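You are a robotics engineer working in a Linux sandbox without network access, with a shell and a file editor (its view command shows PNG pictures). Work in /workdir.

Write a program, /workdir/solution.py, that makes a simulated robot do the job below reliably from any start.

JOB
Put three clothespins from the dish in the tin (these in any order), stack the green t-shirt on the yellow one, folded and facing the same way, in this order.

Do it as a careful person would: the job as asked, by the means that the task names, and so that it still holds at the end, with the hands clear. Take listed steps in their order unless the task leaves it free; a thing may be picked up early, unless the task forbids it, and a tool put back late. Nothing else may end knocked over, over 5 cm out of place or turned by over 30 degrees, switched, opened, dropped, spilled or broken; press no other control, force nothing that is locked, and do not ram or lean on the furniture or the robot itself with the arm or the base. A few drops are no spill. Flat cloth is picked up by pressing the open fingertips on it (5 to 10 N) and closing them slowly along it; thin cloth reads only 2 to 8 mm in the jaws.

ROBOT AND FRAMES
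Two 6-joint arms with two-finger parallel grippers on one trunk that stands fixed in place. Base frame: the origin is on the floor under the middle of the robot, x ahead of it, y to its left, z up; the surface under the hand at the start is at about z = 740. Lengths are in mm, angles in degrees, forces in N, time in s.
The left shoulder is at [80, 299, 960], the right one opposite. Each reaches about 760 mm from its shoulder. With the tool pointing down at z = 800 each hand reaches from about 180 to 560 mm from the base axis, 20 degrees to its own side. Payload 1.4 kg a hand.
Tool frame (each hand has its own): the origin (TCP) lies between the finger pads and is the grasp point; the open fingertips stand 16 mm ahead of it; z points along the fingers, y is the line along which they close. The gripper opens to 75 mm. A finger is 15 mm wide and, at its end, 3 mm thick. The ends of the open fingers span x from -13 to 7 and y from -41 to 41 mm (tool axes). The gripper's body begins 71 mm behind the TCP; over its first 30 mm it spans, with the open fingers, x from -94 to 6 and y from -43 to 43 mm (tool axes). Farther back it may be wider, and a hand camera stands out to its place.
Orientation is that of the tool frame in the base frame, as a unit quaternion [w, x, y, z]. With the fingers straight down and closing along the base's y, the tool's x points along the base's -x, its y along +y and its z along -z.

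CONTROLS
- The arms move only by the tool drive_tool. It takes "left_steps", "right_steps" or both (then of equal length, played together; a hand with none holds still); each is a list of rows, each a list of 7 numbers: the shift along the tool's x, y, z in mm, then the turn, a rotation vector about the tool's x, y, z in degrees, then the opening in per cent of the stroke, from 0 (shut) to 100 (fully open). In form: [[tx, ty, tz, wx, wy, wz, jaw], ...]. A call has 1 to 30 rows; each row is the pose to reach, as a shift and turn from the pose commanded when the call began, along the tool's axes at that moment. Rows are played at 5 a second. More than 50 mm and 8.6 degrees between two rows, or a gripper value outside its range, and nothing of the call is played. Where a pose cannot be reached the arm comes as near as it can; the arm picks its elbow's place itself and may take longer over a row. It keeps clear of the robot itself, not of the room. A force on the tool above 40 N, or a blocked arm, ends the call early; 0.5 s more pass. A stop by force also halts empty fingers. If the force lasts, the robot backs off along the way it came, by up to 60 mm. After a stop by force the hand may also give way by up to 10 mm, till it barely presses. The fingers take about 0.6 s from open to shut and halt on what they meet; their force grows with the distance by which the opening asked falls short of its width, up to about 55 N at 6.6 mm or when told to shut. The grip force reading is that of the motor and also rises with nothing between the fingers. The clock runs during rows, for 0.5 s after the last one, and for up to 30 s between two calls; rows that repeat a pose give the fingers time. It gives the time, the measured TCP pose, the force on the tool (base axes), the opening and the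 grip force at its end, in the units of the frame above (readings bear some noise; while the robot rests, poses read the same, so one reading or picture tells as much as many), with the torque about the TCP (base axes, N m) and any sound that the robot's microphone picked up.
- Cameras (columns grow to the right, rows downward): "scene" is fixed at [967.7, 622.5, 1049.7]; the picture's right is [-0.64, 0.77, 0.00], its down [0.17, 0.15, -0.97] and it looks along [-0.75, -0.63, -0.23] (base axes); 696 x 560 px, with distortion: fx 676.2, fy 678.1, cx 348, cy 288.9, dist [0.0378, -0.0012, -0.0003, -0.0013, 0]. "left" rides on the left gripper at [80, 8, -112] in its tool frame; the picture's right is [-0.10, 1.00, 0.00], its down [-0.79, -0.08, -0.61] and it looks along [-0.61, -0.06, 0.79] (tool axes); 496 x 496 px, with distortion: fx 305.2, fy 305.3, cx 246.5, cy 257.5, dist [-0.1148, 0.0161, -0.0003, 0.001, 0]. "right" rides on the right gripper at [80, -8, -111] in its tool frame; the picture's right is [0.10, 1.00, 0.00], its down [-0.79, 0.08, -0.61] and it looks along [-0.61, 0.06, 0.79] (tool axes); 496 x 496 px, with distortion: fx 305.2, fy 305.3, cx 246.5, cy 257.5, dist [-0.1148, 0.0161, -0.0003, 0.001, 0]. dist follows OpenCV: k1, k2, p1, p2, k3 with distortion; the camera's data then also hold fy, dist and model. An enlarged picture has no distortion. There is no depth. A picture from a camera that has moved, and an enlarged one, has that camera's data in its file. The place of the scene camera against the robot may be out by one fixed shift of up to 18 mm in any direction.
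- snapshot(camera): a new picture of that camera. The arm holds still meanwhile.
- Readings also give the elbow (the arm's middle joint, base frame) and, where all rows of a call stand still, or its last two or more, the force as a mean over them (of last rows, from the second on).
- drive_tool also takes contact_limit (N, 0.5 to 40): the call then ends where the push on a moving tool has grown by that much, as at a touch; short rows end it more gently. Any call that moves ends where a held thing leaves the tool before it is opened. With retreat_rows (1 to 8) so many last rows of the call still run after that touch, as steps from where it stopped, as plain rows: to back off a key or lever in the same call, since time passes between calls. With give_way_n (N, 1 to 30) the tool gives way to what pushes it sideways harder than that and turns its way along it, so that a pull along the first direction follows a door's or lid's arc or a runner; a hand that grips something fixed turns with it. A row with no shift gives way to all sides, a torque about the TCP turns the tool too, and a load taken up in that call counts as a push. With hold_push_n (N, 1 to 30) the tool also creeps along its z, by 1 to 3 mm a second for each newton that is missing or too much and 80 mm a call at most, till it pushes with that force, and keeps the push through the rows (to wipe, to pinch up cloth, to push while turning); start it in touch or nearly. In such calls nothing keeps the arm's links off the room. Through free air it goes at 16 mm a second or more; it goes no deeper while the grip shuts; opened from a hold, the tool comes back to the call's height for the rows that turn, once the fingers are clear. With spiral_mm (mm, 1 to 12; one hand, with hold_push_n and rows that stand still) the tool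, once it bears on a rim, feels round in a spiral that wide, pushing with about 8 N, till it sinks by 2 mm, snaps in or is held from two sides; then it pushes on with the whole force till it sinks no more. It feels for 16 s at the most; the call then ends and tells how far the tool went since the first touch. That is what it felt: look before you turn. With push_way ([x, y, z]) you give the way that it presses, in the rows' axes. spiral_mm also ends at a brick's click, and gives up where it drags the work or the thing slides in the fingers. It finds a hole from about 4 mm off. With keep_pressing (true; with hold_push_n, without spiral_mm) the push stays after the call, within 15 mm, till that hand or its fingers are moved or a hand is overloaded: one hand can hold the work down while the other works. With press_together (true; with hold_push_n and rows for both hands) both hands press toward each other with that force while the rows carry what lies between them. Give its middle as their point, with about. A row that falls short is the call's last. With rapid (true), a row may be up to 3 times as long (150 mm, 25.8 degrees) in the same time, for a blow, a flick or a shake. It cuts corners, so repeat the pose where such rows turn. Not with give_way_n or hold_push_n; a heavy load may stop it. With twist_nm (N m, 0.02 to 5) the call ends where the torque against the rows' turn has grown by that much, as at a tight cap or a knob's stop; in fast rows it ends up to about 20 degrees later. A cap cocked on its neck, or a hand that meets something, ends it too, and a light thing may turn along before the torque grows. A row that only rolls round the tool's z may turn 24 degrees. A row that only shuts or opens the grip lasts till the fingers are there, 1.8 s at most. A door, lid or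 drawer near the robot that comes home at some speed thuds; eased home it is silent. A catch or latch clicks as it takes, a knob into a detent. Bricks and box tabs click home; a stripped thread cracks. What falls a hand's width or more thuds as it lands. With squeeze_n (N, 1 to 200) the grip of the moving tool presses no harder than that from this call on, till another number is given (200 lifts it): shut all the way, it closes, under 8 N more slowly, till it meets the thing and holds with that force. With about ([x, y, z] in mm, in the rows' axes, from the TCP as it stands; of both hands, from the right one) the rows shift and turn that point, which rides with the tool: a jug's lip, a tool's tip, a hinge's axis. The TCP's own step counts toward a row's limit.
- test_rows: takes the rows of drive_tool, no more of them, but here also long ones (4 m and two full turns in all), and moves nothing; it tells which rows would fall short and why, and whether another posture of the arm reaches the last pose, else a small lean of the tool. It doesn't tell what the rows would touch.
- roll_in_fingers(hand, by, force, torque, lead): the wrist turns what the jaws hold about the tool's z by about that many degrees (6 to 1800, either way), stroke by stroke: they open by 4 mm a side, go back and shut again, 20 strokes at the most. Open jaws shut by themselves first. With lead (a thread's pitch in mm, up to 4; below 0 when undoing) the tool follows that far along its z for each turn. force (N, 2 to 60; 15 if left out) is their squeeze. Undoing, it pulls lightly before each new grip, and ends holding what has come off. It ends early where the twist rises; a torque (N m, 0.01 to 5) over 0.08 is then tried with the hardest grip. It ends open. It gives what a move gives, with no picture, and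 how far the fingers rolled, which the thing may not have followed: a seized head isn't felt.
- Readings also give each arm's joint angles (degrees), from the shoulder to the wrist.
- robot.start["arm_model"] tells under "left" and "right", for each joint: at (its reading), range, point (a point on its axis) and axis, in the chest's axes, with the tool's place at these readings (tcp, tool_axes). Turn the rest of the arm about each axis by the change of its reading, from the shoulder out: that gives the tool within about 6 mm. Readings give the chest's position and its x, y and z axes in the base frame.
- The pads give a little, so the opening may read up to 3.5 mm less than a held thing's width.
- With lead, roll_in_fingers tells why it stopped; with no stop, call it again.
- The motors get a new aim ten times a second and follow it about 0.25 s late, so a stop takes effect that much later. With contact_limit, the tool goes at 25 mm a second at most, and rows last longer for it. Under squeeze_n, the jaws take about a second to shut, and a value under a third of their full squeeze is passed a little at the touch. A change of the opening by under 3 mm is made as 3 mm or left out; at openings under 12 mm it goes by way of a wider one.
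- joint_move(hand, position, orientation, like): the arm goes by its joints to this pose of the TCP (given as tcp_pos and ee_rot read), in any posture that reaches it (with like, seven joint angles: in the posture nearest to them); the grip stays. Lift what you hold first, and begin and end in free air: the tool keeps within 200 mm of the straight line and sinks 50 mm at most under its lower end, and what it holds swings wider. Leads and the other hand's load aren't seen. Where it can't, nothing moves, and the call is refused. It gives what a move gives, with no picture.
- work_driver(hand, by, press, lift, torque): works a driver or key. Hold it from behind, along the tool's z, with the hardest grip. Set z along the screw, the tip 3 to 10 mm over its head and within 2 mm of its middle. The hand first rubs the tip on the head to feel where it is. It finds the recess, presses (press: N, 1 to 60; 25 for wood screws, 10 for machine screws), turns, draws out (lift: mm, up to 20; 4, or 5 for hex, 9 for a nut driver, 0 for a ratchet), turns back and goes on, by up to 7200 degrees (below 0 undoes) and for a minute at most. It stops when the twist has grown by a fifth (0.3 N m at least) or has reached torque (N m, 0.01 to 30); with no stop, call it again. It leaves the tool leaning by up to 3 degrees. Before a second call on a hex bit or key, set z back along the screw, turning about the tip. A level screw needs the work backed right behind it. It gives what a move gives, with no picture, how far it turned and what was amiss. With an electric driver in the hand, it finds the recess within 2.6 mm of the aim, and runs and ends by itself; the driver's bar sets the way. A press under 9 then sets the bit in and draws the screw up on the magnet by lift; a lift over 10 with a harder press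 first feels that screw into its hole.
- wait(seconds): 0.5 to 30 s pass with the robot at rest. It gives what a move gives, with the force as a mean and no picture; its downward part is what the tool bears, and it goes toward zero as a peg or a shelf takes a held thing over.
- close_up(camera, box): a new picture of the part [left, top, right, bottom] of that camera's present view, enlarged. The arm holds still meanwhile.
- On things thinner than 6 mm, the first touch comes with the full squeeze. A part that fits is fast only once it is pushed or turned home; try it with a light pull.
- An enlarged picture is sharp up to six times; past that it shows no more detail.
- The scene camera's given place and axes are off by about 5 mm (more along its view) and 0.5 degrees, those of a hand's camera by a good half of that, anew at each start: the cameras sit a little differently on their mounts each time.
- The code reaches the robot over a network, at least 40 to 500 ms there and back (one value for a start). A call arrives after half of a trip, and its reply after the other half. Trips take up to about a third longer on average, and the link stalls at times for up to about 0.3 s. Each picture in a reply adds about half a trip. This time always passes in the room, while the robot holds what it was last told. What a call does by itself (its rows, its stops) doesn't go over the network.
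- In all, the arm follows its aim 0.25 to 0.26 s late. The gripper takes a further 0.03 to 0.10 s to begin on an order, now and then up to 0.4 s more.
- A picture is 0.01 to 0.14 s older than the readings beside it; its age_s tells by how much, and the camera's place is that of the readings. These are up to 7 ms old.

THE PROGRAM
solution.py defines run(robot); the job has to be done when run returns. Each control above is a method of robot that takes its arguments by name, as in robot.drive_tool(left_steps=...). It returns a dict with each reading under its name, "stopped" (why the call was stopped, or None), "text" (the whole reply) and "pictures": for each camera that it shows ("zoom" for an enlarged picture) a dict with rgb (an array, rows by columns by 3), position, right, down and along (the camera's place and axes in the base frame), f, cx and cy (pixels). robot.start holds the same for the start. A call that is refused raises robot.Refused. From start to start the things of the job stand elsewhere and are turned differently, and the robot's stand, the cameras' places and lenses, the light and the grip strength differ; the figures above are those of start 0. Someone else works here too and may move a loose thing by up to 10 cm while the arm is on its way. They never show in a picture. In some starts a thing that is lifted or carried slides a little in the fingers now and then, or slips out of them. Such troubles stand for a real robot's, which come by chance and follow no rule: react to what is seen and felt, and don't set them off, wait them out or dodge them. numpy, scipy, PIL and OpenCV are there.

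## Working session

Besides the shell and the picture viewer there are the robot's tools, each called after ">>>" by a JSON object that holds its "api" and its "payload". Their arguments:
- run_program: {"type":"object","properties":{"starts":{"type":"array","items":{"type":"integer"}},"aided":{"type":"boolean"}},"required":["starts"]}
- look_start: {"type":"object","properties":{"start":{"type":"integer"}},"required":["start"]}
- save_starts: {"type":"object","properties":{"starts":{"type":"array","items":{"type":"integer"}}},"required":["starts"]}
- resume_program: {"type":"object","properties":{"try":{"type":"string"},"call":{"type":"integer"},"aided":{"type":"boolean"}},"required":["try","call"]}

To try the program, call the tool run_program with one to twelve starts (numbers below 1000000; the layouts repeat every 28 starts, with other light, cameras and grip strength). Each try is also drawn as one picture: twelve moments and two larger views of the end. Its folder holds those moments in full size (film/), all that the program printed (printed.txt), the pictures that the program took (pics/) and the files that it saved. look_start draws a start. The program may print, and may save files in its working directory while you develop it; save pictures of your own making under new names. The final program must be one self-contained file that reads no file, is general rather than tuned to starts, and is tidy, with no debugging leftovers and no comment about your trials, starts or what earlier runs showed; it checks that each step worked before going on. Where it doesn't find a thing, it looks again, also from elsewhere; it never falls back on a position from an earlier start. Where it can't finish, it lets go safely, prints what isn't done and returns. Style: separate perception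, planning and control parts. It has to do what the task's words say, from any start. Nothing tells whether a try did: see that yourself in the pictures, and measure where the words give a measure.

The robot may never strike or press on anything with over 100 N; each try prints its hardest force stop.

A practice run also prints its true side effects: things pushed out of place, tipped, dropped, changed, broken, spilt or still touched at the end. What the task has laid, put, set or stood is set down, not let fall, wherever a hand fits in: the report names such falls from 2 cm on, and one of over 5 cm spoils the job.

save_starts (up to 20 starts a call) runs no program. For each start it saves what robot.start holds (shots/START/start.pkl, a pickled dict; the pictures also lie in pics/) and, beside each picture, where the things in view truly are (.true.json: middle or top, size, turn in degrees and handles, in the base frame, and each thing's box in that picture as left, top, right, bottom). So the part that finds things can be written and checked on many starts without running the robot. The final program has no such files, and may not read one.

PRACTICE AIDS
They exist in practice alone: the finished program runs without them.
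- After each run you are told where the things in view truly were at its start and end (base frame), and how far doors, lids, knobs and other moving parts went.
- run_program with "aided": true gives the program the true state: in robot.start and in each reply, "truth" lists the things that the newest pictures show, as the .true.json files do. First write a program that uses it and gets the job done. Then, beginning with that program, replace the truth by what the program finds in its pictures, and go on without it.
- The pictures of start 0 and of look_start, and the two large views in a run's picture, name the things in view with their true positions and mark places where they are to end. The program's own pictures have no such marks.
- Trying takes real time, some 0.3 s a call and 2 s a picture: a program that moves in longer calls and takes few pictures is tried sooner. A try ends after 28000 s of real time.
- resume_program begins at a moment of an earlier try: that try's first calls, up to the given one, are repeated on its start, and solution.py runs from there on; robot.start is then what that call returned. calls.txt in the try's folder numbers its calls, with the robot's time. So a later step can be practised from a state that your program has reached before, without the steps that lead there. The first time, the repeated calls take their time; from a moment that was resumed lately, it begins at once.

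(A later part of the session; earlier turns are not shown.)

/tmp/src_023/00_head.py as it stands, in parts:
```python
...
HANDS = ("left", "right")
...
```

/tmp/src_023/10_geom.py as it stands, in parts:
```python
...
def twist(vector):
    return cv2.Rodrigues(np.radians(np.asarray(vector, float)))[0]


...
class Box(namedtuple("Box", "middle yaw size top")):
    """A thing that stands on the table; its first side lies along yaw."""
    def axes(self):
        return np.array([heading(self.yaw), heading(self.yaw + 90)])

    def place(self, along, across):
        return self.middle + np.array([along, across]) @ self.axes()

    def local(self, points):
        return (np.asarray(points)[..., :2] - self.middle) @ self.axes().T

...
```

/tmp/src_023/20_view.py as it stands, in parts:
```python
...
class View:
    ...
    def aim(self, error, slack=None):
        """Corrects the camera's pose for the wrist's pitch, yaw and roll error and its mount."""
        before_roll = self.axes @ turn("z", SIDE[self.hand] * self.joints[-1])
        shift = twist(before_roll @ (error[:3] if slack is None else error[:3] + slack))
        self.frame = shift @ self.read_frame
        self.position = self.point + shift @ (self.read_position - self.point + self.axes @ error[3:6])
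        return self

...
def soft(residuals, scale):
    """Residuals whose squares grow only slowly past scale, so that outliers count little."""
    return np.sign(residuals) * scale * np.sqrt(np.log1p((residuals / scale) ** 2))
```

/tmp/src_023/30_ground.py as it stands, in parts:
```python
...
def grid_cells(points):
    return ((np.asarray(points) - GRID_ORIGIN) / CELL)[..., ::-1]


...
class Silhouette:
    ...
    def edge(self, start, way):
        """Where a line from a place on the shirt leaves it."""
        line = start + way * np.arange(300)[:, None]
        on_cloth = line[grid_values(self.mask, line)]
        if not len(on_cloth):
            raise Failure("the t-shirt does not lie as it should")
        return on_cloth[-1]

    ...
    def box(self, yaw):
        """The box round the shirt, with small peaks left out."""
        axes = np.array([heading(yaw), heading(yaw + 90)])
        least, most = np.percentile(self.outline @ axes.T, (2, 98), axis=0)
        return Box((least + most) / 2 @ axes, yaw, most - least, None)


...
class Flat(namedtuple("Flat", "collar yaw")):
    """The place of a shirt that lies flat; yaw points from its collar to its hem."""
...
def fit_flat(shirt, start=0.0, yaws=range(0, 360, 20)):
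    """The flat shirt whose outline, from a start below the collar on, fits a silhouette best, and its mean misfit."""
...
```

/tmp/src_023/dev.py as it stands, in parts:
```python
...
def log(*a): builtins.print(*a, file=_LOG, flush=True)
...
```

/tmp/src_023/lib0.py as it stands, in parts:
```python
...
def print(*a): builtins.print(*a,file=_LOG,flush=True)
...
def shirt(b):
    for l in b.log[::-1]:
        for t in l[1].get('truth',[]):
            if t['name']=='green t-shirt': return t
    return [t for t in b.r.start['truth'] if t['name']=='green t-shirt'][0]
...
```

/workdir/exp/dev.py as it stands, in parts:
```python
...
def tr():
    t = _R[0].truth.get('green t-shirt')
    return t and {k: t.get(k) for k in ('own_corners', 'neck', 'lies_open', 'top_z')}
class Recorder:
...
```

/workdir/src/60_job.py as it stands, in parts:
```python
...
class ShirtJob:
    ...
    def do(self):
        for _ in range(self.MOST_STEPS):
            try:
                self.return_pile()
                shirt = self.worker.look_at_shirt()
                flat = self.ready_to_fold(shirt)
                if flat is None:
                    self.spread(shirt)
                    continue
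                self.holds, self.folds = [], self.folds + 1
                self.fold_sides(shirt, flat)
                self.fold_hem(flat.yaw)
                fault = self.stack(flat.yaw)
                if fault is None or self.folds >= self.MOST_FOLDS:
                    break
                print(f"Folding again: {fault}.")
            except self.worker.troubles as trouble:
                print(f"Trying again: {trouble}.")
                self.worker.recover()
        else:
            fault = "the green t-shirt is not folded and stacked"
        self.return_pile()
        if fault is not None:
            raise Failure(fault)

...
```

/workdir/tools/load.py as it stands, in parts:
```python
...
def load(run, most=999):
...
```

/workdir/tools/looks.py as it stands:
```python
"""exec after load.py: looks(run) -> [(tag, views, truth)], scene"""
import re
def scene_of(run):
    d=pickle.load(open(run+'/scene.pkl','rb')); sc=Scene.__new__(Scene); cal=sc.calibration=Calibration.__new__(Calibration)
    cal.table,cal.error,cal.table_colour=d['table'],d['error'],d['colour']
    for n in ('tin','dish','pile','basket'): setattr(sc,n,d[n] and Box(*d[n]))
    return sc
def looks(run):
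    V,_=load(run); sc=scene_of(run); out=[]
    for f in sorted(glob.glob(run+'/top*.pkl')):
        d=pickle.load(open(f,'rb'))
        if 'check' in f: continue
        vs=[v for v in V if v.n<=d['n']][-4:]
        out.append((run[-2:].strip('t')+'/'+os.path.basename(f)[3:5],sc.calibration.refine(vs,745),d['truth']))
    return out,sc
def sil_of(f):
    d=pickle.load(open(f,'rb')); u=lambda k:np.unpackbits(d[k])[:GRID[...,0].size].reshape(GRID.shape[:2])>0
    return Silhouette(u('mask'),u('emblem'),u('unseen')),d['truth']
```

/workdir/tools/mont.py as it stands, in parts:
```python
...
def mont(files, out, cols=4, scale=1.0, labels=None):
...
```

View /workdir/v/a.jpg

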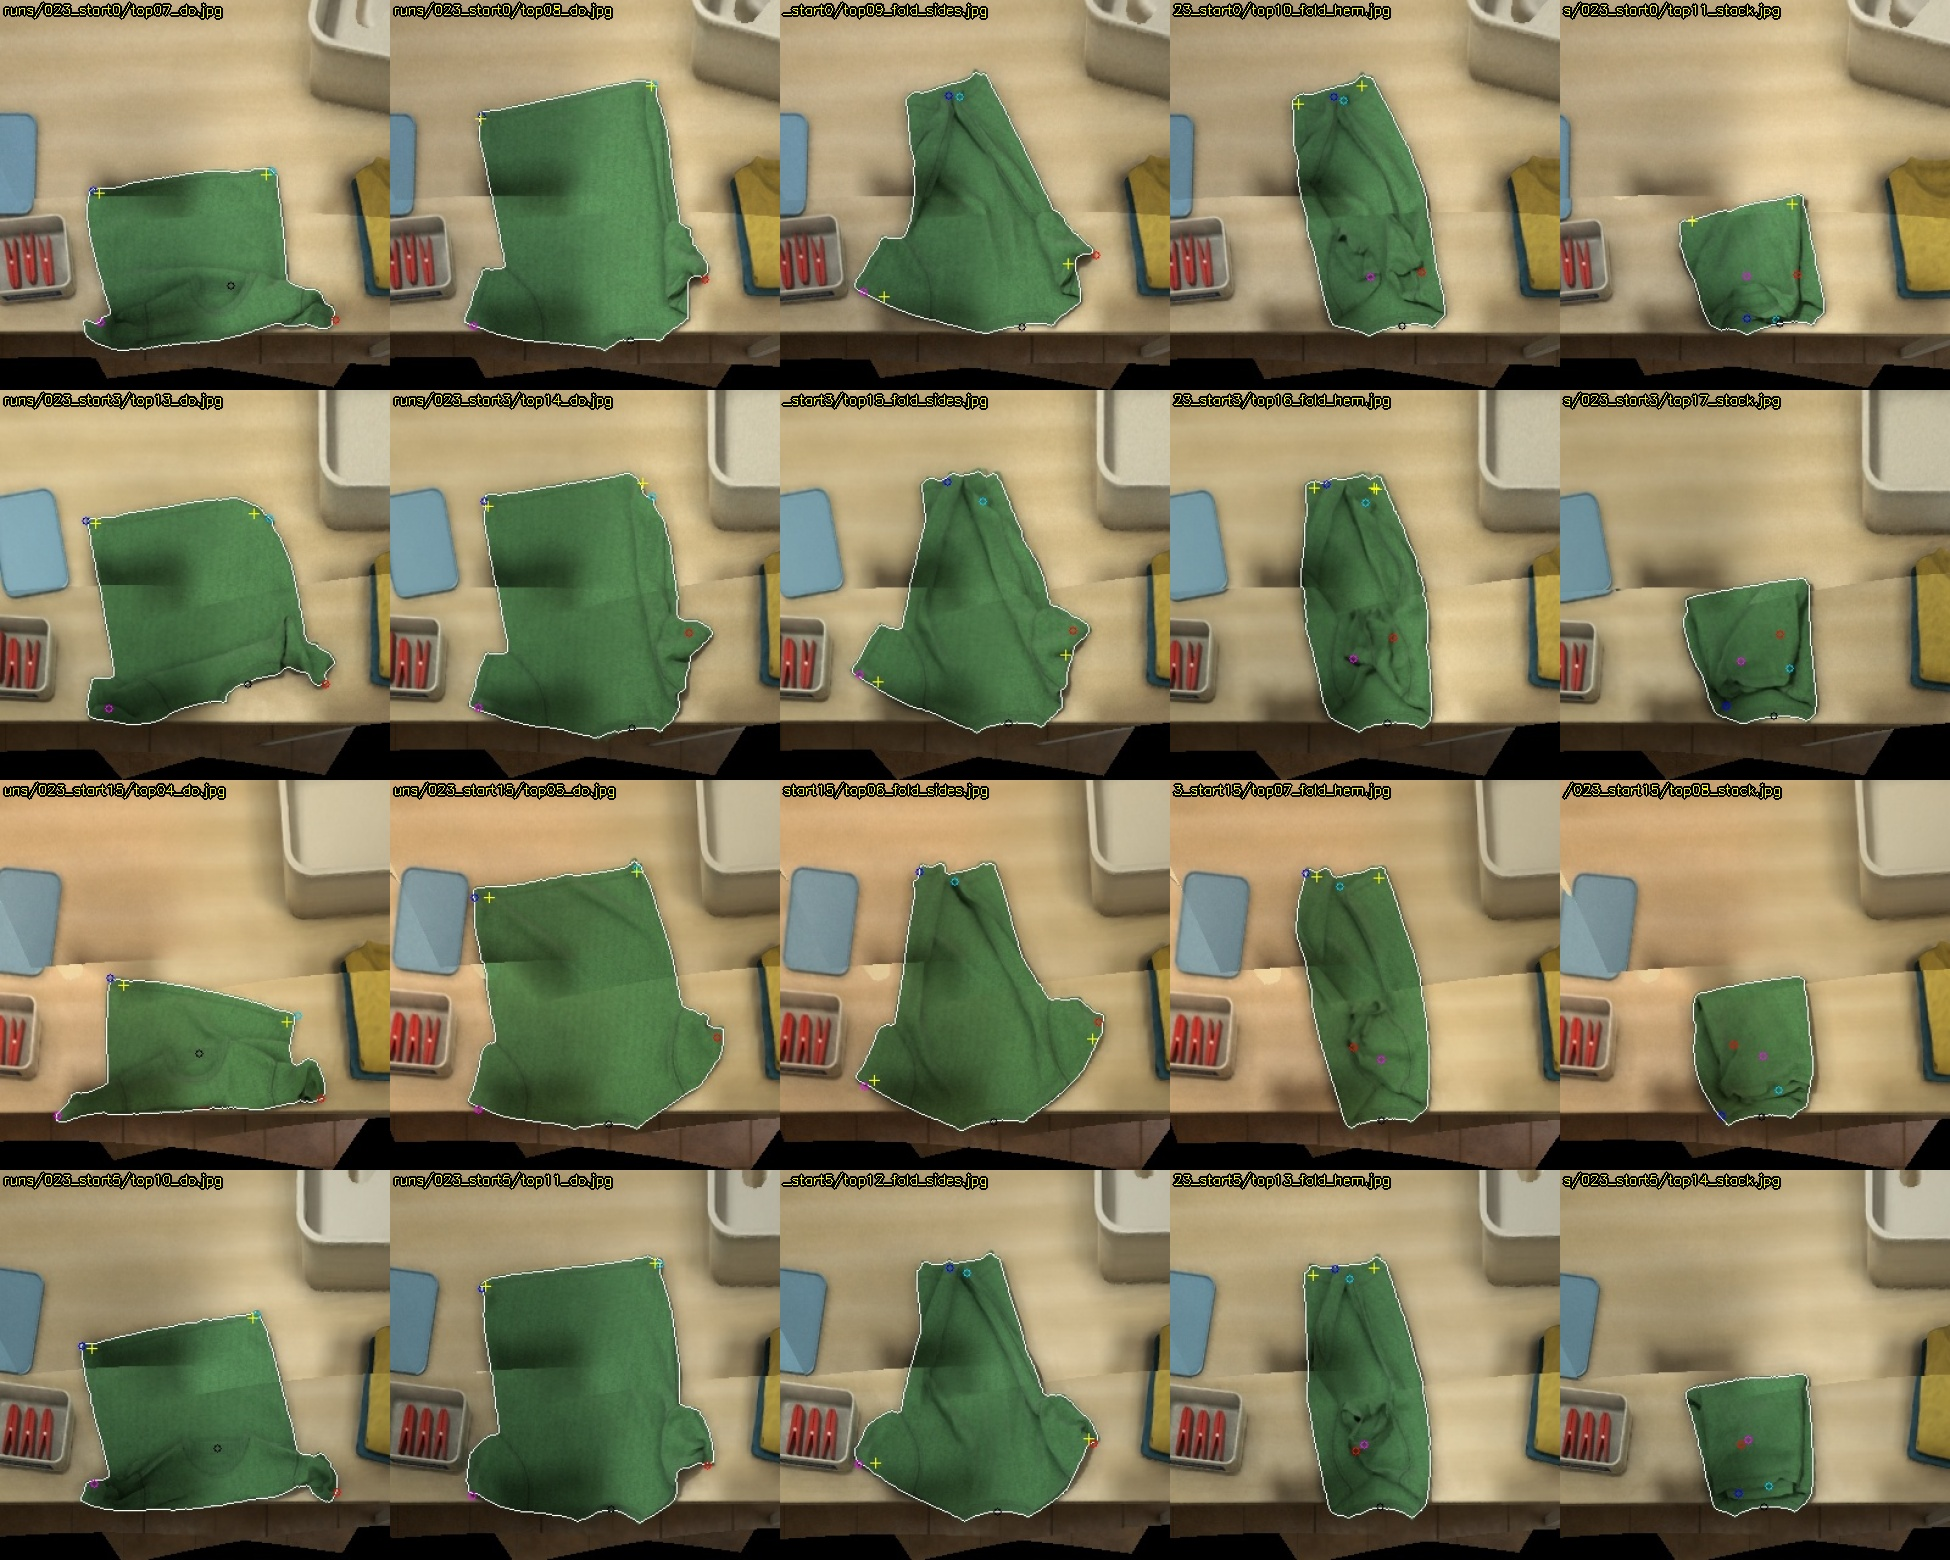

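```bash
cd /workdir && cat > /tmp/n1.py <<'E'
exec(open('tools/load.py').read()); exec(open('tools/looks.py').read())
NECK = np.array([(30, -105), (20, -88), (10, -72), (1, -55), (7, -38), (12, -20), (13, 0), (12, 20), (7, 38), (1, 55), (10, 72), (20, 88), (30, 105)], float)
def find_neck(shirt, flat):
    def misfit(x):
        pts = Flat(x[:2], x[2]).collar + NECK @ Flat(x[:2], x[2]).axes()
        return map_coordinates(shirt.depth, grid_cells(pts).T[::-1], order=1, mode="nearest")
    tip = shirt.tip(-flat.axes()[0])
    ahead = (tip - flat.collar) @ flat.axes()[0]
    fits = [least_squares(lambda x: np.append(soft(misfit(x), 5.0), (x[2] - flat.yaw) / 3), [*flat.place(ahead, across), flat.yaw], x_scale=[3, 3, 1], max_nfev=25) for across in (-40, -20, 0, 20, 40)]
    best = min(fits, key=lambda f: f.cost)
    return Flat(best.x[:2], best.x[2]), np.abs(misfit(best.x)).mean()
ims=[];L=[]
for run in sorted(glob.glob('runs/02[023]_*')):
    F=sorted(glob.glob(run+'/top*.pkl'))
    for i,f in enumerate(F):
        if 'fold_sides' not in f or i==0: continue
        s0,t0=sil_of(F[i-1]); s,t=sil_of(f)
        if '_do' not in F[i-1]: continue
        flat,m=fit_flat(s0,0,(0,)); n0,m0=find_neck(s0,flat); n,m1=find_neck(s,flat)
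        ac=flat.axes()[1]
        print(f[5:],'fit',round(m,1),'true neck across (flat, after)',round((t0['neck'][:2]-flat.collar)@ac),round((t['neck'][:2]-flat.collar)@ac),'found',round((n0.collar-flat.collar)@ac),round(m0,1),'|',round((n.collar-flat.collar)@ac),round(m1,1),round(n.yaw-flat.yaw))
        for ss,nn,ff in((s0,n0,F[i-1]),(s,n,f)):
            im=cv2.imread(ff[:-3]+'jpg'); c=int(np.clip(660 - grid_cells(ss.middle)[0], 160, 500))
            for p in nn.collar+NECK@nn.axes():
                q=grid_cells(p); cv2.circle(im,(int(659-q[0]-(c-160)),int(409-q[1]-60)),1,(0,255,255),-1)
            ims.append(im[40:,20:300]); L.append(ff[5:17])
mont(ims,'v/a.jpg',6,1.0,L)
E
timeout 500 python3 /tmp/n1.py
```

```text
023_start0/top09_fold_sides.pkl fit 8.4 true neck across (flat, after) -35 -34 found -29 2.9 | -28 2.1 0
023_start10/top07_fold_sides.pkl fit 7.0 true neck across (flat, after) -9 -6 found 92 5.4 | -3 1.3 -5
023_start12/top15_fold_sides.pkl fit 7.6 true neck across (flat, after) -4 -3 found 1 3.6 | 0 2.9 0
023_start15/top06_fold_sides.pkl fit 6.2 true neck across (flat, after) -2 5 found 9 2.7 | 8 2.7 -3
023_start23/top12_fold_sides.pkl fit 9.0 true neck across (flat, after) 22 20 found 18 2.2 | 17 1.7 -1
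023_start25/top22_fold_sides.pkl fit 6.9 true neck across (flat, after) 6 4 found 6 2.3 | 3 2.5 3
023_start3/top15_fold_sides.pkl fit 10.8 true neck across (flat, after) -40 -27 found -27 3.0 | -22 2.6 -4
023_start4/top13_fold_sides.pkl fit 8.4 true neck across (flat, after) -18 -16 found -12 3.5 | -9 2.1 -3
023_start5/top12_fold_sides.pkl fit 6.7 true neck across (flat, after) -16 -12 found -14 3.3 | -10 0.9 -3
```

View /workdir/v/a.jpg

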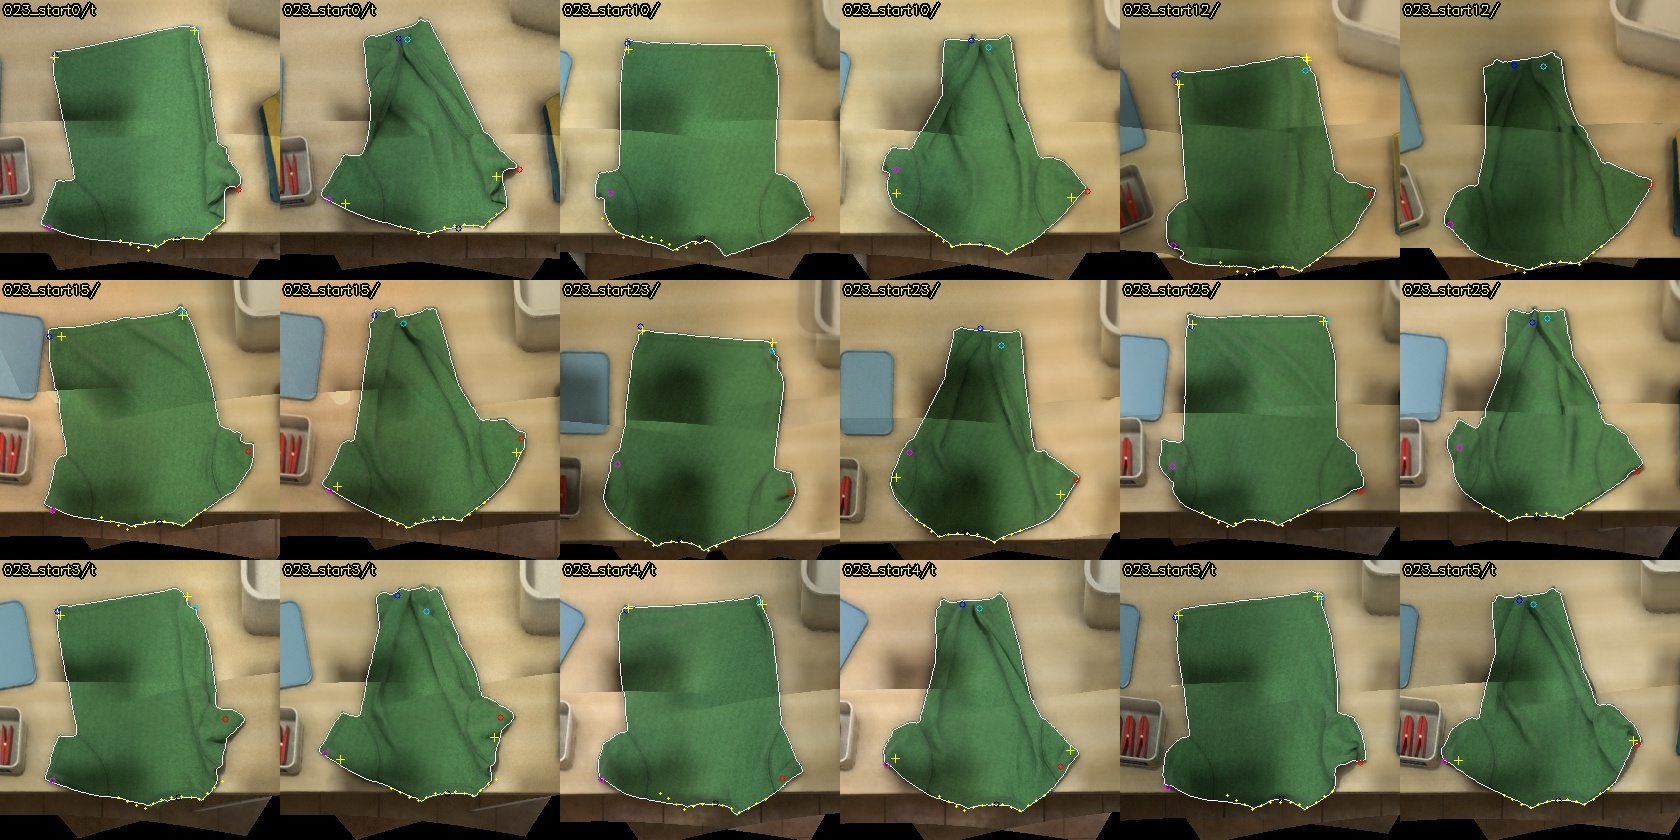

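```bash
cd /workdir && cat > /tmp/t3.py <<'E'
import glob,re,ast,pickle,numpy as np
exec(open('tools/load.py').read())
for run in sorted(glob.glob('runs/023_start*')):
    calls=pickle.load(open(run+'/log.pkl','rb')); seq=[]; hold=None; length=None
    for l in open(run+'/log.txt'):
        if l.startswith('HOLD'): hold=l.split()[1]; length=None
        if l.startswith('LENGTH'): length=float(l.split()[1])
        if '/stretch r' in l:
            r=calls[int(l.split()[0][1:])-1][2]; seq.append((r['left_tcp_pos'][1]-r['right_tcp_pos'][1], r['right_wrist_force'][1]-r['left_wrist_force'][1]))
        elif l.startswith('TAUT'):
            g=np.array(seq); g0=235 if hold=='hem' else 300 if length is None else max(np.clip(.75*length,200,330),length-20)
            print(run[14:],hold,l.split()[1],'g0',round(g0),'lag',(g0+24*np.arange(len(g))-g[:,0]).round().astype(int).tolist(),'pull',g[:,1].round().astype(int).tolist()); seq=[]
E
timeout 300 python3 /tmp/t3.py
```

```text
0 None 423 g0 416 lag [7, 13] pull [5, 6]
0 corner 488 g0 449 lag [3, 4, 8] pull [2, 3, 4]
0 sleeves 330 g0 300 lag [4, 7, 15] pull [2, 4, 7]
0 sleeves 404 g0 300 lag [1, 2, 1, 2, 6, 13] pull [3, 3, 5, 2, 3, 4]
0 hem 294 g0 235 lag [0, 1, 2, 10] pull [2, -1, 4, 7]
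1 None 474 g0 412 lag [3, 5, 6, 8] pull [4, 2, 2, 4]
1 None 515 g0 386 lag [2, 3, 4, 4, 4, 7, 12] pull [3, 5, 1, 6, 2, 2, 4]
1 sleeves 356 g0 300 lag [3, 3, 7, 13] pull [2, 0, 3, 5]
1 None 420 g0 433 lag [10] pull [6]
1 corner 480 g0 420 lag [4, 5, 6, 10] pull [1, 4, 1, 4]
1 sleeves 410 g0 300 lag [1, 2, 2, 3, 4, 8] pull [2, 1, 4, 2, 5, -1]
1 sleeves 355 g0 300 lag [1, 6, 7, 14] pull [3, 1, 5, 7]
1 None 472 g0 410 lag [4, 4, 6, 8] pull [2, 2, 4, 2]
1 sleeves 428 g0 300 lag [0, 1, 1, 3, 4, 6, 12] pull [2, 1, 2, 2, 1, 4, 6]
1 corner 398 g0 384 lag [5, 8] pull [0, 5]
1 sleeves 334 g0 300 lag [2, 5, 11] pull [2, 4, 7]
10 None 408 g0 422 lag [11] pull [9]
10 corner 422 g0 410 lag [6, 10] pull [2, 2]
10 hem 296 g0 235 lag [2, 2, 2, 9] pull [4, -2, 4, 4]
12 None 473 g0 437 lag [1, 5, 10] pull [4, 4, 6]
12 sleeves 411 g0 300 lag [1, 1, 2, 2, 3, 7] pull [2, 2, 3, 4, 3, 2]
12 hem 288 g0 235 lag [-2, 0, 6, 15] pull [1, -1, 4, 10]
12 corner 396 g0 417 lag [17] pull [3]
12 sleeves 278 g0 300 lag [17] pull [-2]
12 sleeves 280 g0 300 lag [16] pull [4]
12 hem 211 g0 235 lag [19] pull [2]
12 sleeves 280 g0 300 lag [16] pull [3]
12 hem 217 g0 235 lag [15] pull [2]
15 None 482 g0 426 lag [1, 4, 7, 13] pull [1, 4, 5, 4]
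15 sleeves 479 g0 300 lag [-1, -1, 1, 1, 1, 2, 3, 5, 10] pull [2, 1, 2, 3, 2, 2, 1, 3, 6]
15 hem 293 g0 235 lag [1, 0, 2, 11] pull [4, 6, -2, 8]
2 None 485 g0 405 lag [0, 2, 1, 6, 13] pull [2, 4, 3, 6, 4]
2 diagonal 434 g0 300 lag [2, 3, 2, 4, 2, 4, 8] pull [4, 2, 2, 2, 2, 1, 3]
2 sleeves 406 g0 300 lag [0, -1, -1, 1, 4, 12] pull [1, 2, 1, 4, 4, 5]
2 corner 428 g0 462 lag [27] pull [14]
2 sleeves 290 g0 300 lag [8] pull [6]
2 diagonal 452 g0 300 lag [-1, 0, 1, 1, 3, 2, 6, 13] pull [4, 4, 3, 2, 0, 4, 5, 7]
2 sleeves 407 g0 300 lag [2, 2, 3, 1, 6, 10] pull [2, 1, 2, 5, 3, 6]
23 None 416 g0 431 lag [12] pull [8]
23 hem 295 g0 235 lag [0, 0, 2, 10] pull [4, 0, -1, 6]
23 corner 424 g0 439 lag [12] pull [10]
23 sleeves 307 g0 300 lag [6, 14] pull [6, 8]
23 diagonal 453 g0 300 lag [2, 2, 1, 3, 2, 6, 7, 12] pull [3, 2, -3, 2, 1, 5, 0, 4]
23 sleeves 363 g0 300 lag [3, 4, 4, 8] pull [3, 1, 3, 3]
23 hem 266 g0 235 lag [-1, 4, 14] pull [4, 5, 11]
25 None 409 g0 371 lag [3, 4, 8] pull [3, 4, 2]
25 corner 462 g0 448 lag [3, 8] pull [2, 5]
25 sleeves 406 g0 300 lag [1, 3, 3, 2, 5, 11] pull [0, 2, 2, 3, 2, 4]
25 corner 448 g0 434 lag [4, 8] pull [4, 4]
25 None 505 g0 426 lag [1, 2, 4, 6, 14] pull [0, 4, 5, 6, 7]
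25 sleeves 333 g0 300 lag [2, 5, 12] pull [5, 1, 7]
25 corner 492 g0 456 lag [2, 6, 10] pull [2, 2, 5]
25 sleeves 458 g0 300 lag [0, 1, 1, 3, 3, 4, 4, 8] pull [0, 4, 2, 4, 2, 1, -1, 3]
25 hem 294 g0 235 lag [1, 2, 4, 10] pull [1, 2, 4, 6]
25 corner 411 g0 435 lag [20] pull [7]
25 sleeves 331 g0 300 lag [2, 6, 13] pull [0, 3, 8]
25 diagonal 478 g0 300 lag [1, 2, 2, 2, 4, 3, 4, 6, 11] pull [2, 3, 2, 2, 1, 0, 2, 3, 5]
25 sleeves 387 g0 300 lag [1, 0, 2, 4, 8] pull [2, 0, 3, 3, 2]
25 hem 286 g0 235 lag [2, 1, 6, 16] pull [6, 3, 5, 9]
3 None 490 g0 461 lag [2, 7, 15] pull [4, 5, 7]
3 sleeves 339 g0 300 lag [2, 4, 8] pull [1, 1, 4]
3 diagonal 456 g0 300 lag [-3, -1, 1, 2, 3, 3, 6, 10] pull [3, 3, 2, 2, 2, 4, 1, 2]
3 sleeves 428 g0 300 lag [1, 1, 1, 3, 3, 6, 13] pull [4, 0, 3, 0, 3, 5, 8]
3 corner 474 g0 436 lag [4, 6, 8] pull [4, 5, 5]
3 sleeves 435 g0 300 lag [0, 1, 2, 1, 3, 3, 7] pull [0, 1, 2, 1, 2, 2, 3]
3 hem 295 g0 235 lag [-2, -1, 3, 10] pull [2, 1, 0, 6]
3 corner 455 g0 447 lag [7, 13] pull [5, 7]
3 hem 268 g0 235 lag [2, 4, 12] pull [1, 5, 4]
4 None 364 g0 374 lag [8] pull [9]
4 None 391 g0 377 lag [6, 8] pull [5, 7]
4 corner 500 g0 465 lag [4, 6, 10] pull [0, 4, 6]
4 sleeves 357 g0 300 lag [2, 3, 4, 12] pull [-1, 0, 5, 6]
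4 diagonal 504 g0 300 lag [1, 1, 3, 3, 3, 4, 4, 4, 5, 10] pull [5, 2, 1, 0, 1, 2, 4, 0, 4, 5]
4 sleeves 452 g0 300 lag [2, 2, 2, 4, 4, 4, 6, 12] pull [4, 1, -2, 0, 4, 2, 5, 6]
4 hem 270 g0 235 lag [2, 5, 10] pull [-1, 4, 7]
5 None 427 g0 411 lag [5, 7] pull [3, 3]
5 sleeves 386 g0 300 lag [2, 4, 3, 2, 8] pull [3, 3, 2, 3, 6]
5 corner 394 g0 412 lag [14] pull [6]
5 sleeves 358 g0 300 lag [1, 0, 4, 11] pull [2, 2, 3, 5]
5 corner 454 g0 464 lag [8] pull [2]
5 sleeves 410 g0 300 lag [0, 1, 2, 2, 4, 8] pull [2, 3, 2, 1, 3, 2]
5 hem 294 g0 235 lag [2, 3, 4, 11] pull [3, 2, 3, 6]
9 None 434 g0 423 lag [6, 11] pull [7, 7]
9 hem 270 g0 235 lag [-1, 3, 10] pull [-1, 4, 8]
9 corner 422 g0 441 lag [15] pull [4]
9 sleeves 288 g0 300 lag [10] pull [3]
9 None 394 g0 404 lag [8] pull [1]
9 corner 424 g0 441 lag [13] pull [4]
9 None 475 g0 496 lag [16] pull [3]
9 None 465 g0 478 lag [10] pull [1]
9 corner 448 g0 435 lag [6, 9] pull [3, 1]
9 sleeves 406 g0 300 lag [3, 4, 5, 6, 5, 11] pull [2, 4, 5, 3, 3, 6]
```

```bash
cd /workdir && cat > /tmp/t4.py <<'E'
exec(open('tools/load.py').read())
def pose(r,h): w,x,y,z=r[h+'_ee_rot']; return np.array(r[h+'_tcp_pos'],float),Rotation.from_quat([x,y,z,w]).as_matrix()
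for run in sys.argv[1:]:
    calls=pickle.load(open(run+'/log.pkl','rb')); st=pickle.load(open(run+'/start.pkl','rb')); aim={h:pose(st,h) for h in HANDS}
    seg=[{h:[] for h in HANDS}]; marks=[]
    for n,(name,kw,rep,_) in enumerate(calls):
        if name!='drive_tool': continue
        tr=rep['stopped'] or next((k for k in rep if 'out of reach' in k),None)
        for h in HANDS:
            rows=kw.get(h+'_steps')
            if not rows: continue
            p,R=aim[h]; w=rows[-1]; goal=(p+R@w[:3],R@twist(w[3:6])); m=pose(rep,h)
            if tr: marks.append((n+1,h,(m[0]-goal[0]).round(),tr[:70])); aim[h]=m
            else:
                aim[h]=goal
                if goal[0][2]>900 and rep[h+'_grip_width']>60: seg[-1][h].append(np.append(m[0]-goal[0],np.degrees(Rotation.from_matrix(m[1]@goal[1].T).as_rotvec())))
        if tr: seg.append({h:[] for h in HANDS}); print(run,marks); marks=[]
    for s in seg: print('   ',run[-2:],*[f"{h} n{len(v)} {np.median(v,0) if v else ''} sd {np.std(v,0)[:3] if v else ''}" for h,v in s.items()])
E
timeout 300 python3 /tmp/t4.py runs/023_start*; python3 - <<'E'
import pickle
c=pickle.load(open('/workdir/runs/023_start12/log.pkl','rb'))
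for n,k,r,_ in c:
    if r.get('stopped'): print(r['text'][:1500]); break
E
```

```text
    t0 left n38 [-0.4 -0.1  0.5  0.  -0.   0.2] sd [0.9 1.  1. ] right n40 [ 0.4  0.7  0.  -0.1 -0.   0. ] sd [0.8 0.8 0.8]
    t1 left n69 [-0.2  0.2 -0.2  0.   0.  -0. ] sd [1.5 1.7 1.5] right n49 [-0.3 -0.  -0.4 -0.1  0.  -0. ] sd [1.8 1.6 1.7]
    10 left n28 [-0.6 -0.1  0.8 -0.1  0.  -0. ] sd [1.2 1.4 1.3] right n42 [-0.3  0.2 -0.3 -0.1  0.  -0.1] sd [1.  0.9 1.3]
runs/023_start12 [(129, 'left', array([-44., -20.,  35.]), 'stopped in row 19 (right hand): the force on the tool passed its limit'), (129, 'right', array([-45.,  11.,  39.]), 'stopped in row 19 (right hand): the force on the tool passed its limit')]
    12 left n16 [-0.3 -0.1 -0.1 -0.1  0.   0. ] sd [1.4 0.9 1.1] right n18 [-0.5 -0.1  0.  -0.1  0.1 -0. ] sd [1.3 1.6 1.4]
    12 left n32 [ 0.3 -2.9 -1.7  1.4  0.3  1.2] sd [2.5 2.6 2.6] right n45 [-0.8  3.8  1.9 -1.4  0.  -1. ] sd [2.8 1.9 3.8]
    15 left n36 [-0.3 -0.1 -0.5 -0.  -0.1 -0.1] sd [1.1 1.  1.3] right n37 [0.  0.4 0.5 0.  0.  0. ] sd [1.4 0.8 1.1]
runs/023_start2 [(35, 'left', array([-2.,  1., 19.]), 'stopped in row 18 (left hand): the force on the tool passed its limit ')]
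runs/023_start2 [(49, 'left', array([ 0.,  3., 24.]), 'stopped in row 4 (left hand): the force on the tool passed its limit a')]
    t2 left n6 [-0.8  0.2 -0.6 -0.1 -0.1  0.1] sd [5.  1.2 2.6] right n6 [-0.7 -0.2 -0.4  0.  -0.1 -0.1] sd [2.2 0.9 1.5]
    t2 left n1 [13.3  1.3 -1.1 -0.5 -3.1 -0. ] sd [0. 0. 0.] right n2 [-0.7 -1.4 -1.1 -0.1 -0.3 -0.2] sd [0.4 0.3 0.1]
    t2 left n57 [ 4.7 -2.6  1.1 -0.5 -0.9 -0.1] sd [10.4  4.9  3.4] right n33 [-1.3 -1.4 -1.1  0.  -0.2 -0.1] sd [1.1 1.  1.3]
    23 left n38 [ 0.4  0.2  1.2  0.   0.  -0.1] sd [1.  1.2 1.2] right n52 [ 0.   0.2 -0.1  0.  -0.   0. ] sd [1.1 1.1 1.1]
    25 left n61 [-0.7 -0.   0.3  0.   0.  -0. ] sd [0.9 0.8 0.8] right n58 [-0.1 -0.2 -0.1  0.   0.  -0.1] sd [1.1 0.8 1. ]
    t3 left n50 [-0.1  0.8  0.5 -0.1 -0.  -0. ] sd [0.9 1.2 1.2] right n62 [-0.3  0.5 -0.6  0.1 -0.   0. ] sd [1.3 1.2 1.1]
runs/023_start4 [(73, 'right', array([  26.,   47., -264.]), 'stopped in row 9 (right hand): the held thing left the tool; the comma')]
    t4 left n13 [-0.  -0.2 -0.1  0.   0.  -0. ] sd [0.6 0.7 0.6] right n8 [ 0.1  0.2  0.1 -0.1 -0.1 -0.1] sd [0.8 0.6 0.6]
    t4 left n46 [ 1.6 -0.8 -0.4 -0.   0.1  0.2] sd [0.8 0.9 0.8] right n39 [-0.1  0.2 -0.2  0.1 -0.   0. ] sd [0.6 0.7 0.7]
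    t5 left n57 [-0.6 -0.2 -0.2 -0.   0.  -0. ] sd [1.7 1.3 1.5] right n46 [-0.4  0.5  0.2 -0.1 -0.1 -0. ] sd [1.7 1.6 1.7]
runs/023_start9 [(110, 'left', array([-11.,  -7.,   8.]), 'stopped in row 19 (right hand): the force on the tool passed its limit'), (110, 'right', array([-9.,  7., 11.]), 'stopped in row 19 (right hand): the force on the tool passed its limit')]
runs/023_start9 [(216, 'right', array([ 3.,  4., -2.]), 'stopped in row 2 (right hand): the force on the tool passed its limit ')]
    t9 left n14 [-0.5 -0.9  0.2  0.1  0.  -0. ] sd [1.2 1.4 1.3] right n16 [ 0.4 -0.3  1.2  0.  -0.1  0. ] sd [1.9 1.1 1.5]
    t9 left n11 [-0.2 -3.7 -0.2  0.4 -0.1  0.7] sd [1.6 2.  2.1] right n28 [ 1.5  2.3  0.9 -0.7  0.2 -0.4] sd [1.5 1.7 2.1]
    t9 left n16 [ 1.  -1.4  2.   0.4 -0.4  0.6] sd [2.  1.7 1.9] right n13 [-2.9  1.2  1.4 -0.8 -0.3 -0.3] sd [1.2 1.1 2.2]
time_s: 208.1
left_tcp_pos: [526.8, 247.2, 794.9]
left_ee_rot: [0.271, -0.271, 0.911, -0.152]
left_wrist_force: [0.6, -1.9, 1.8]
left_torque: [-0.01, 0.02, -0.06]
left_grip_width: 2.3
left_gripper_force: 48.8
left_joint angles: [0.8, 35.0, 0.0, 110.8, -1.4, 83.0, 36.2]
left_elbow: [232.2, 297.0, 1175.8]
right_tcp_pos: [566.3, -6.8, 799.1]
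right_ee_rot: [0.242, 0.081, 0.944, 0.207]
right_wrist_force: [4.6, 3.9, -1.4]
right_torque: [-0.04, 0.02, 0.06]
right_grip_width: 3.5
right_gripper_force: 18.5
right_joint angles: [25.8, 55.6, 0.0, 71.5, 16.1, 84.1, 37.6]
right_elbow: [273.9, -197.0, 1108.8]
left joints allow a turn about the tool's z of: [160.0, -80.0]
right joints allow a turn about the tool's z of: [80.0, -160.0]
chest position: [0.2, 0.2, 960.0]
chest axes: [[1.0, -0.0001, 0.0001], [0.0001, 1.0, 0.0], [-0.0001, 0.0, 1.0]]
stops so far: 1, the hardest at 40 N
stopped in row 19 (right hand): the force on the tool passed its limit at 40 N (the readings are from after the stop); the commanded pose is now the measured one
```

```bash
cd /workdir && cat > /tmp/t5.py <<'E'
exec(open('tools/load.py').read()); exec(open('tools/looks.py').read())
for run in sorted(glob.glob('runs/023_*')):
    F=sorted(glob.glob(run+'/top*.pkl')); h=[i for i,f in enumerate(F) if 'fold_hem' in f]
    if not h or h[-1]+1>=len(F): continue
    k=int(run.split('start')[1]); short=(88,100)[k//2%2]
    s0,_=sil_of([f for f in F if '_do' in f][-1]); flat,m=fit_flat(s0,0,(0,)); bm=fit_flat(s0,270,(flat.yaw,))[1]
    s,t=sil_of(F[h[-1]]); p,tp=sil_of(F[h[-1]+1]); b=s.box(flat.yaw); pb=p.box(flat.yaw)
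    L=open(run+'/log.txt').read().split('LOOK %d '%int(F[h[-1]].split('top')[1][:2]))[1].split('LOOK')[0]
    P=[np.array(x.split(),float) for x in re.findall(r'PINCH \w+ \[([^\]]*)\]',L)]
    fin=eval(re.search(r'FINAL (\{.*?\}) ',open(run+'/log.txt').read()).group(1)); yel=eval(re.search(r'FINAL \{.*?\} (\{.*\})',open(run+'/log.txt').read()).group(1))
    pile=Box(np.array(yel['centre'][:2]),yel['yaw']+90,None,None); c=pile.local(np.array(fin['corners']))
    def w(s,b,a): m=b.place(a,0); l,r=(b.local(s.edge(m,b.axes()[1]*q))[1] for q in(1,-1)); return f'{l-r:.0f}@{(l+r)/2:.0f}'
    print(k,'fit %.1f %.1f'%(m,bm),'short',short,'strip',b.size,[w(s,b,a*b.size[0]) for a in(-.4,-.2,0,.2,.42)],'pinch depth',[round(b.size[0]/2-b.local(q)[0]) for q in P],'packet',pb.size,'collar moved',round((pb.middle-b.middle)@b.axes()[0]-pb.size[0]/2+b.size[0]/2),'hem from collar',(pb.local(np.array(tp['own_corners'][:2]))[:,0]+pb.size[0]/2).round())
    print('      final corners',c.round().tolist(),'neck',pile.local(fin['neck']))
E
timeout 300 python3 /tmp/t5.py
```

```text
0 fit 8.4 2.3 short 88 strip [416.3 201.7] ['192@-6', '194@-3', '199@-3', '184@5', '147@15'] pinch depth [22, 9] packet [210.7 214.3] collar moved 1 hem from collar [25. 15.]
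      final corners [[-121.0, -101.0], [98.0, -93.0], [69.0, 91.0], [-109.0, 106.0]] neck [ 86.9 -42.5]
10 fit 7.0 5.0 short 100 strip [413.3 189.2] ['167@-2', '183@-1', '189@0', '165@1', '141@8'] pinch depth [14, 0] packet [223.9 196.2] collar moved 4 hem from collar [65. 49.]
      final corners [[-128.0, -89.0], [87.0, -100.0], [87.0, 76.0], [-136.0, 93.0]] neck [ 98.6 -10.5]
12 fit 7.6 6.0 short 88 strip [415.5 202.7] ['175@2', '195@-0', '204@1', '189@2', '159@3'] pinch depth [23, 8] packet [216.7 215.5] collar moved 7 hem from collar [30. 28.]
      final corners [[63.0, -84.0], [74.0, 87.0], [-132.0, 95.0], [-134.0, -114.0]] neck [74.8 -9.3]
15 fit 6.2 3.2 short 100 strip [427.8 183.4] ['150@2', '174@0', '183@-1', '174@1', '148@2'] pinch depth [10, 31] packet [227.1 200.5] collar moved 5 hem from collar [21. 44.]
      final corners [[-116.0, -83.0], [96.0, -84.0], [106.0, 66.0], [-125.0, 89.0]] neck [99.8 13.2]
23 fit 9.0 3.9 short 100 strip [413.2 185.1] ['161@-0', '171@-6', '182@-1', '168@7', '140@13'] pinch depth [3, -5] packet [219.8 188.3] collar moved 5 hem from collar [27. 54.]
      final corners [[59.0, -103.0], [108.0, 70.0], [-126.0, 102.0], [-132.0, -68.0]] neck [88. 18.]
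3 fit 10.8 4.9 short 100 strip [418.6 199.3] ['173@1', '187@3', '195@1', '179@2', '135@2'] pinch depth [8, 26, 24] packet [228.9 210.7] collar moved 9 hem from collar [40. 85.]
      final corners [[-119.0, -97.0], [108.0, -87.0], [97.0, 90.0], [-128.0, 98.0]] neck [111.7  -7.8]
4 fit 8.4 4.1 short 88 strip [415.1 198.9] ['177@2', '196@-1', '197@2', '179@6', '152@12'] pinch depth [-9, -5] packet [251.1 200.5] collar moved 2 hem from collar [92. 92.]
      final corners [[-113.0, -88.0], [124.0, -94.0], [113.0, 81.0], [-106.0, 88.0]] neck [123.9 -20.7]
5 fit 6.7 3.1 short 88 strip [420.9 191.5] ['171@-0', '189@-1', '193@0', '168@3', '144@10'] pinch depth [14, 13] packet [221.9 199.5] collar moved 7 hem from collar [36. 43.]
      final corners [[78.0, -96.0], [91.0, 67.0], [-136.0, 84.0], [-121.0, -91.0]] neck [87.8 17.7]
```

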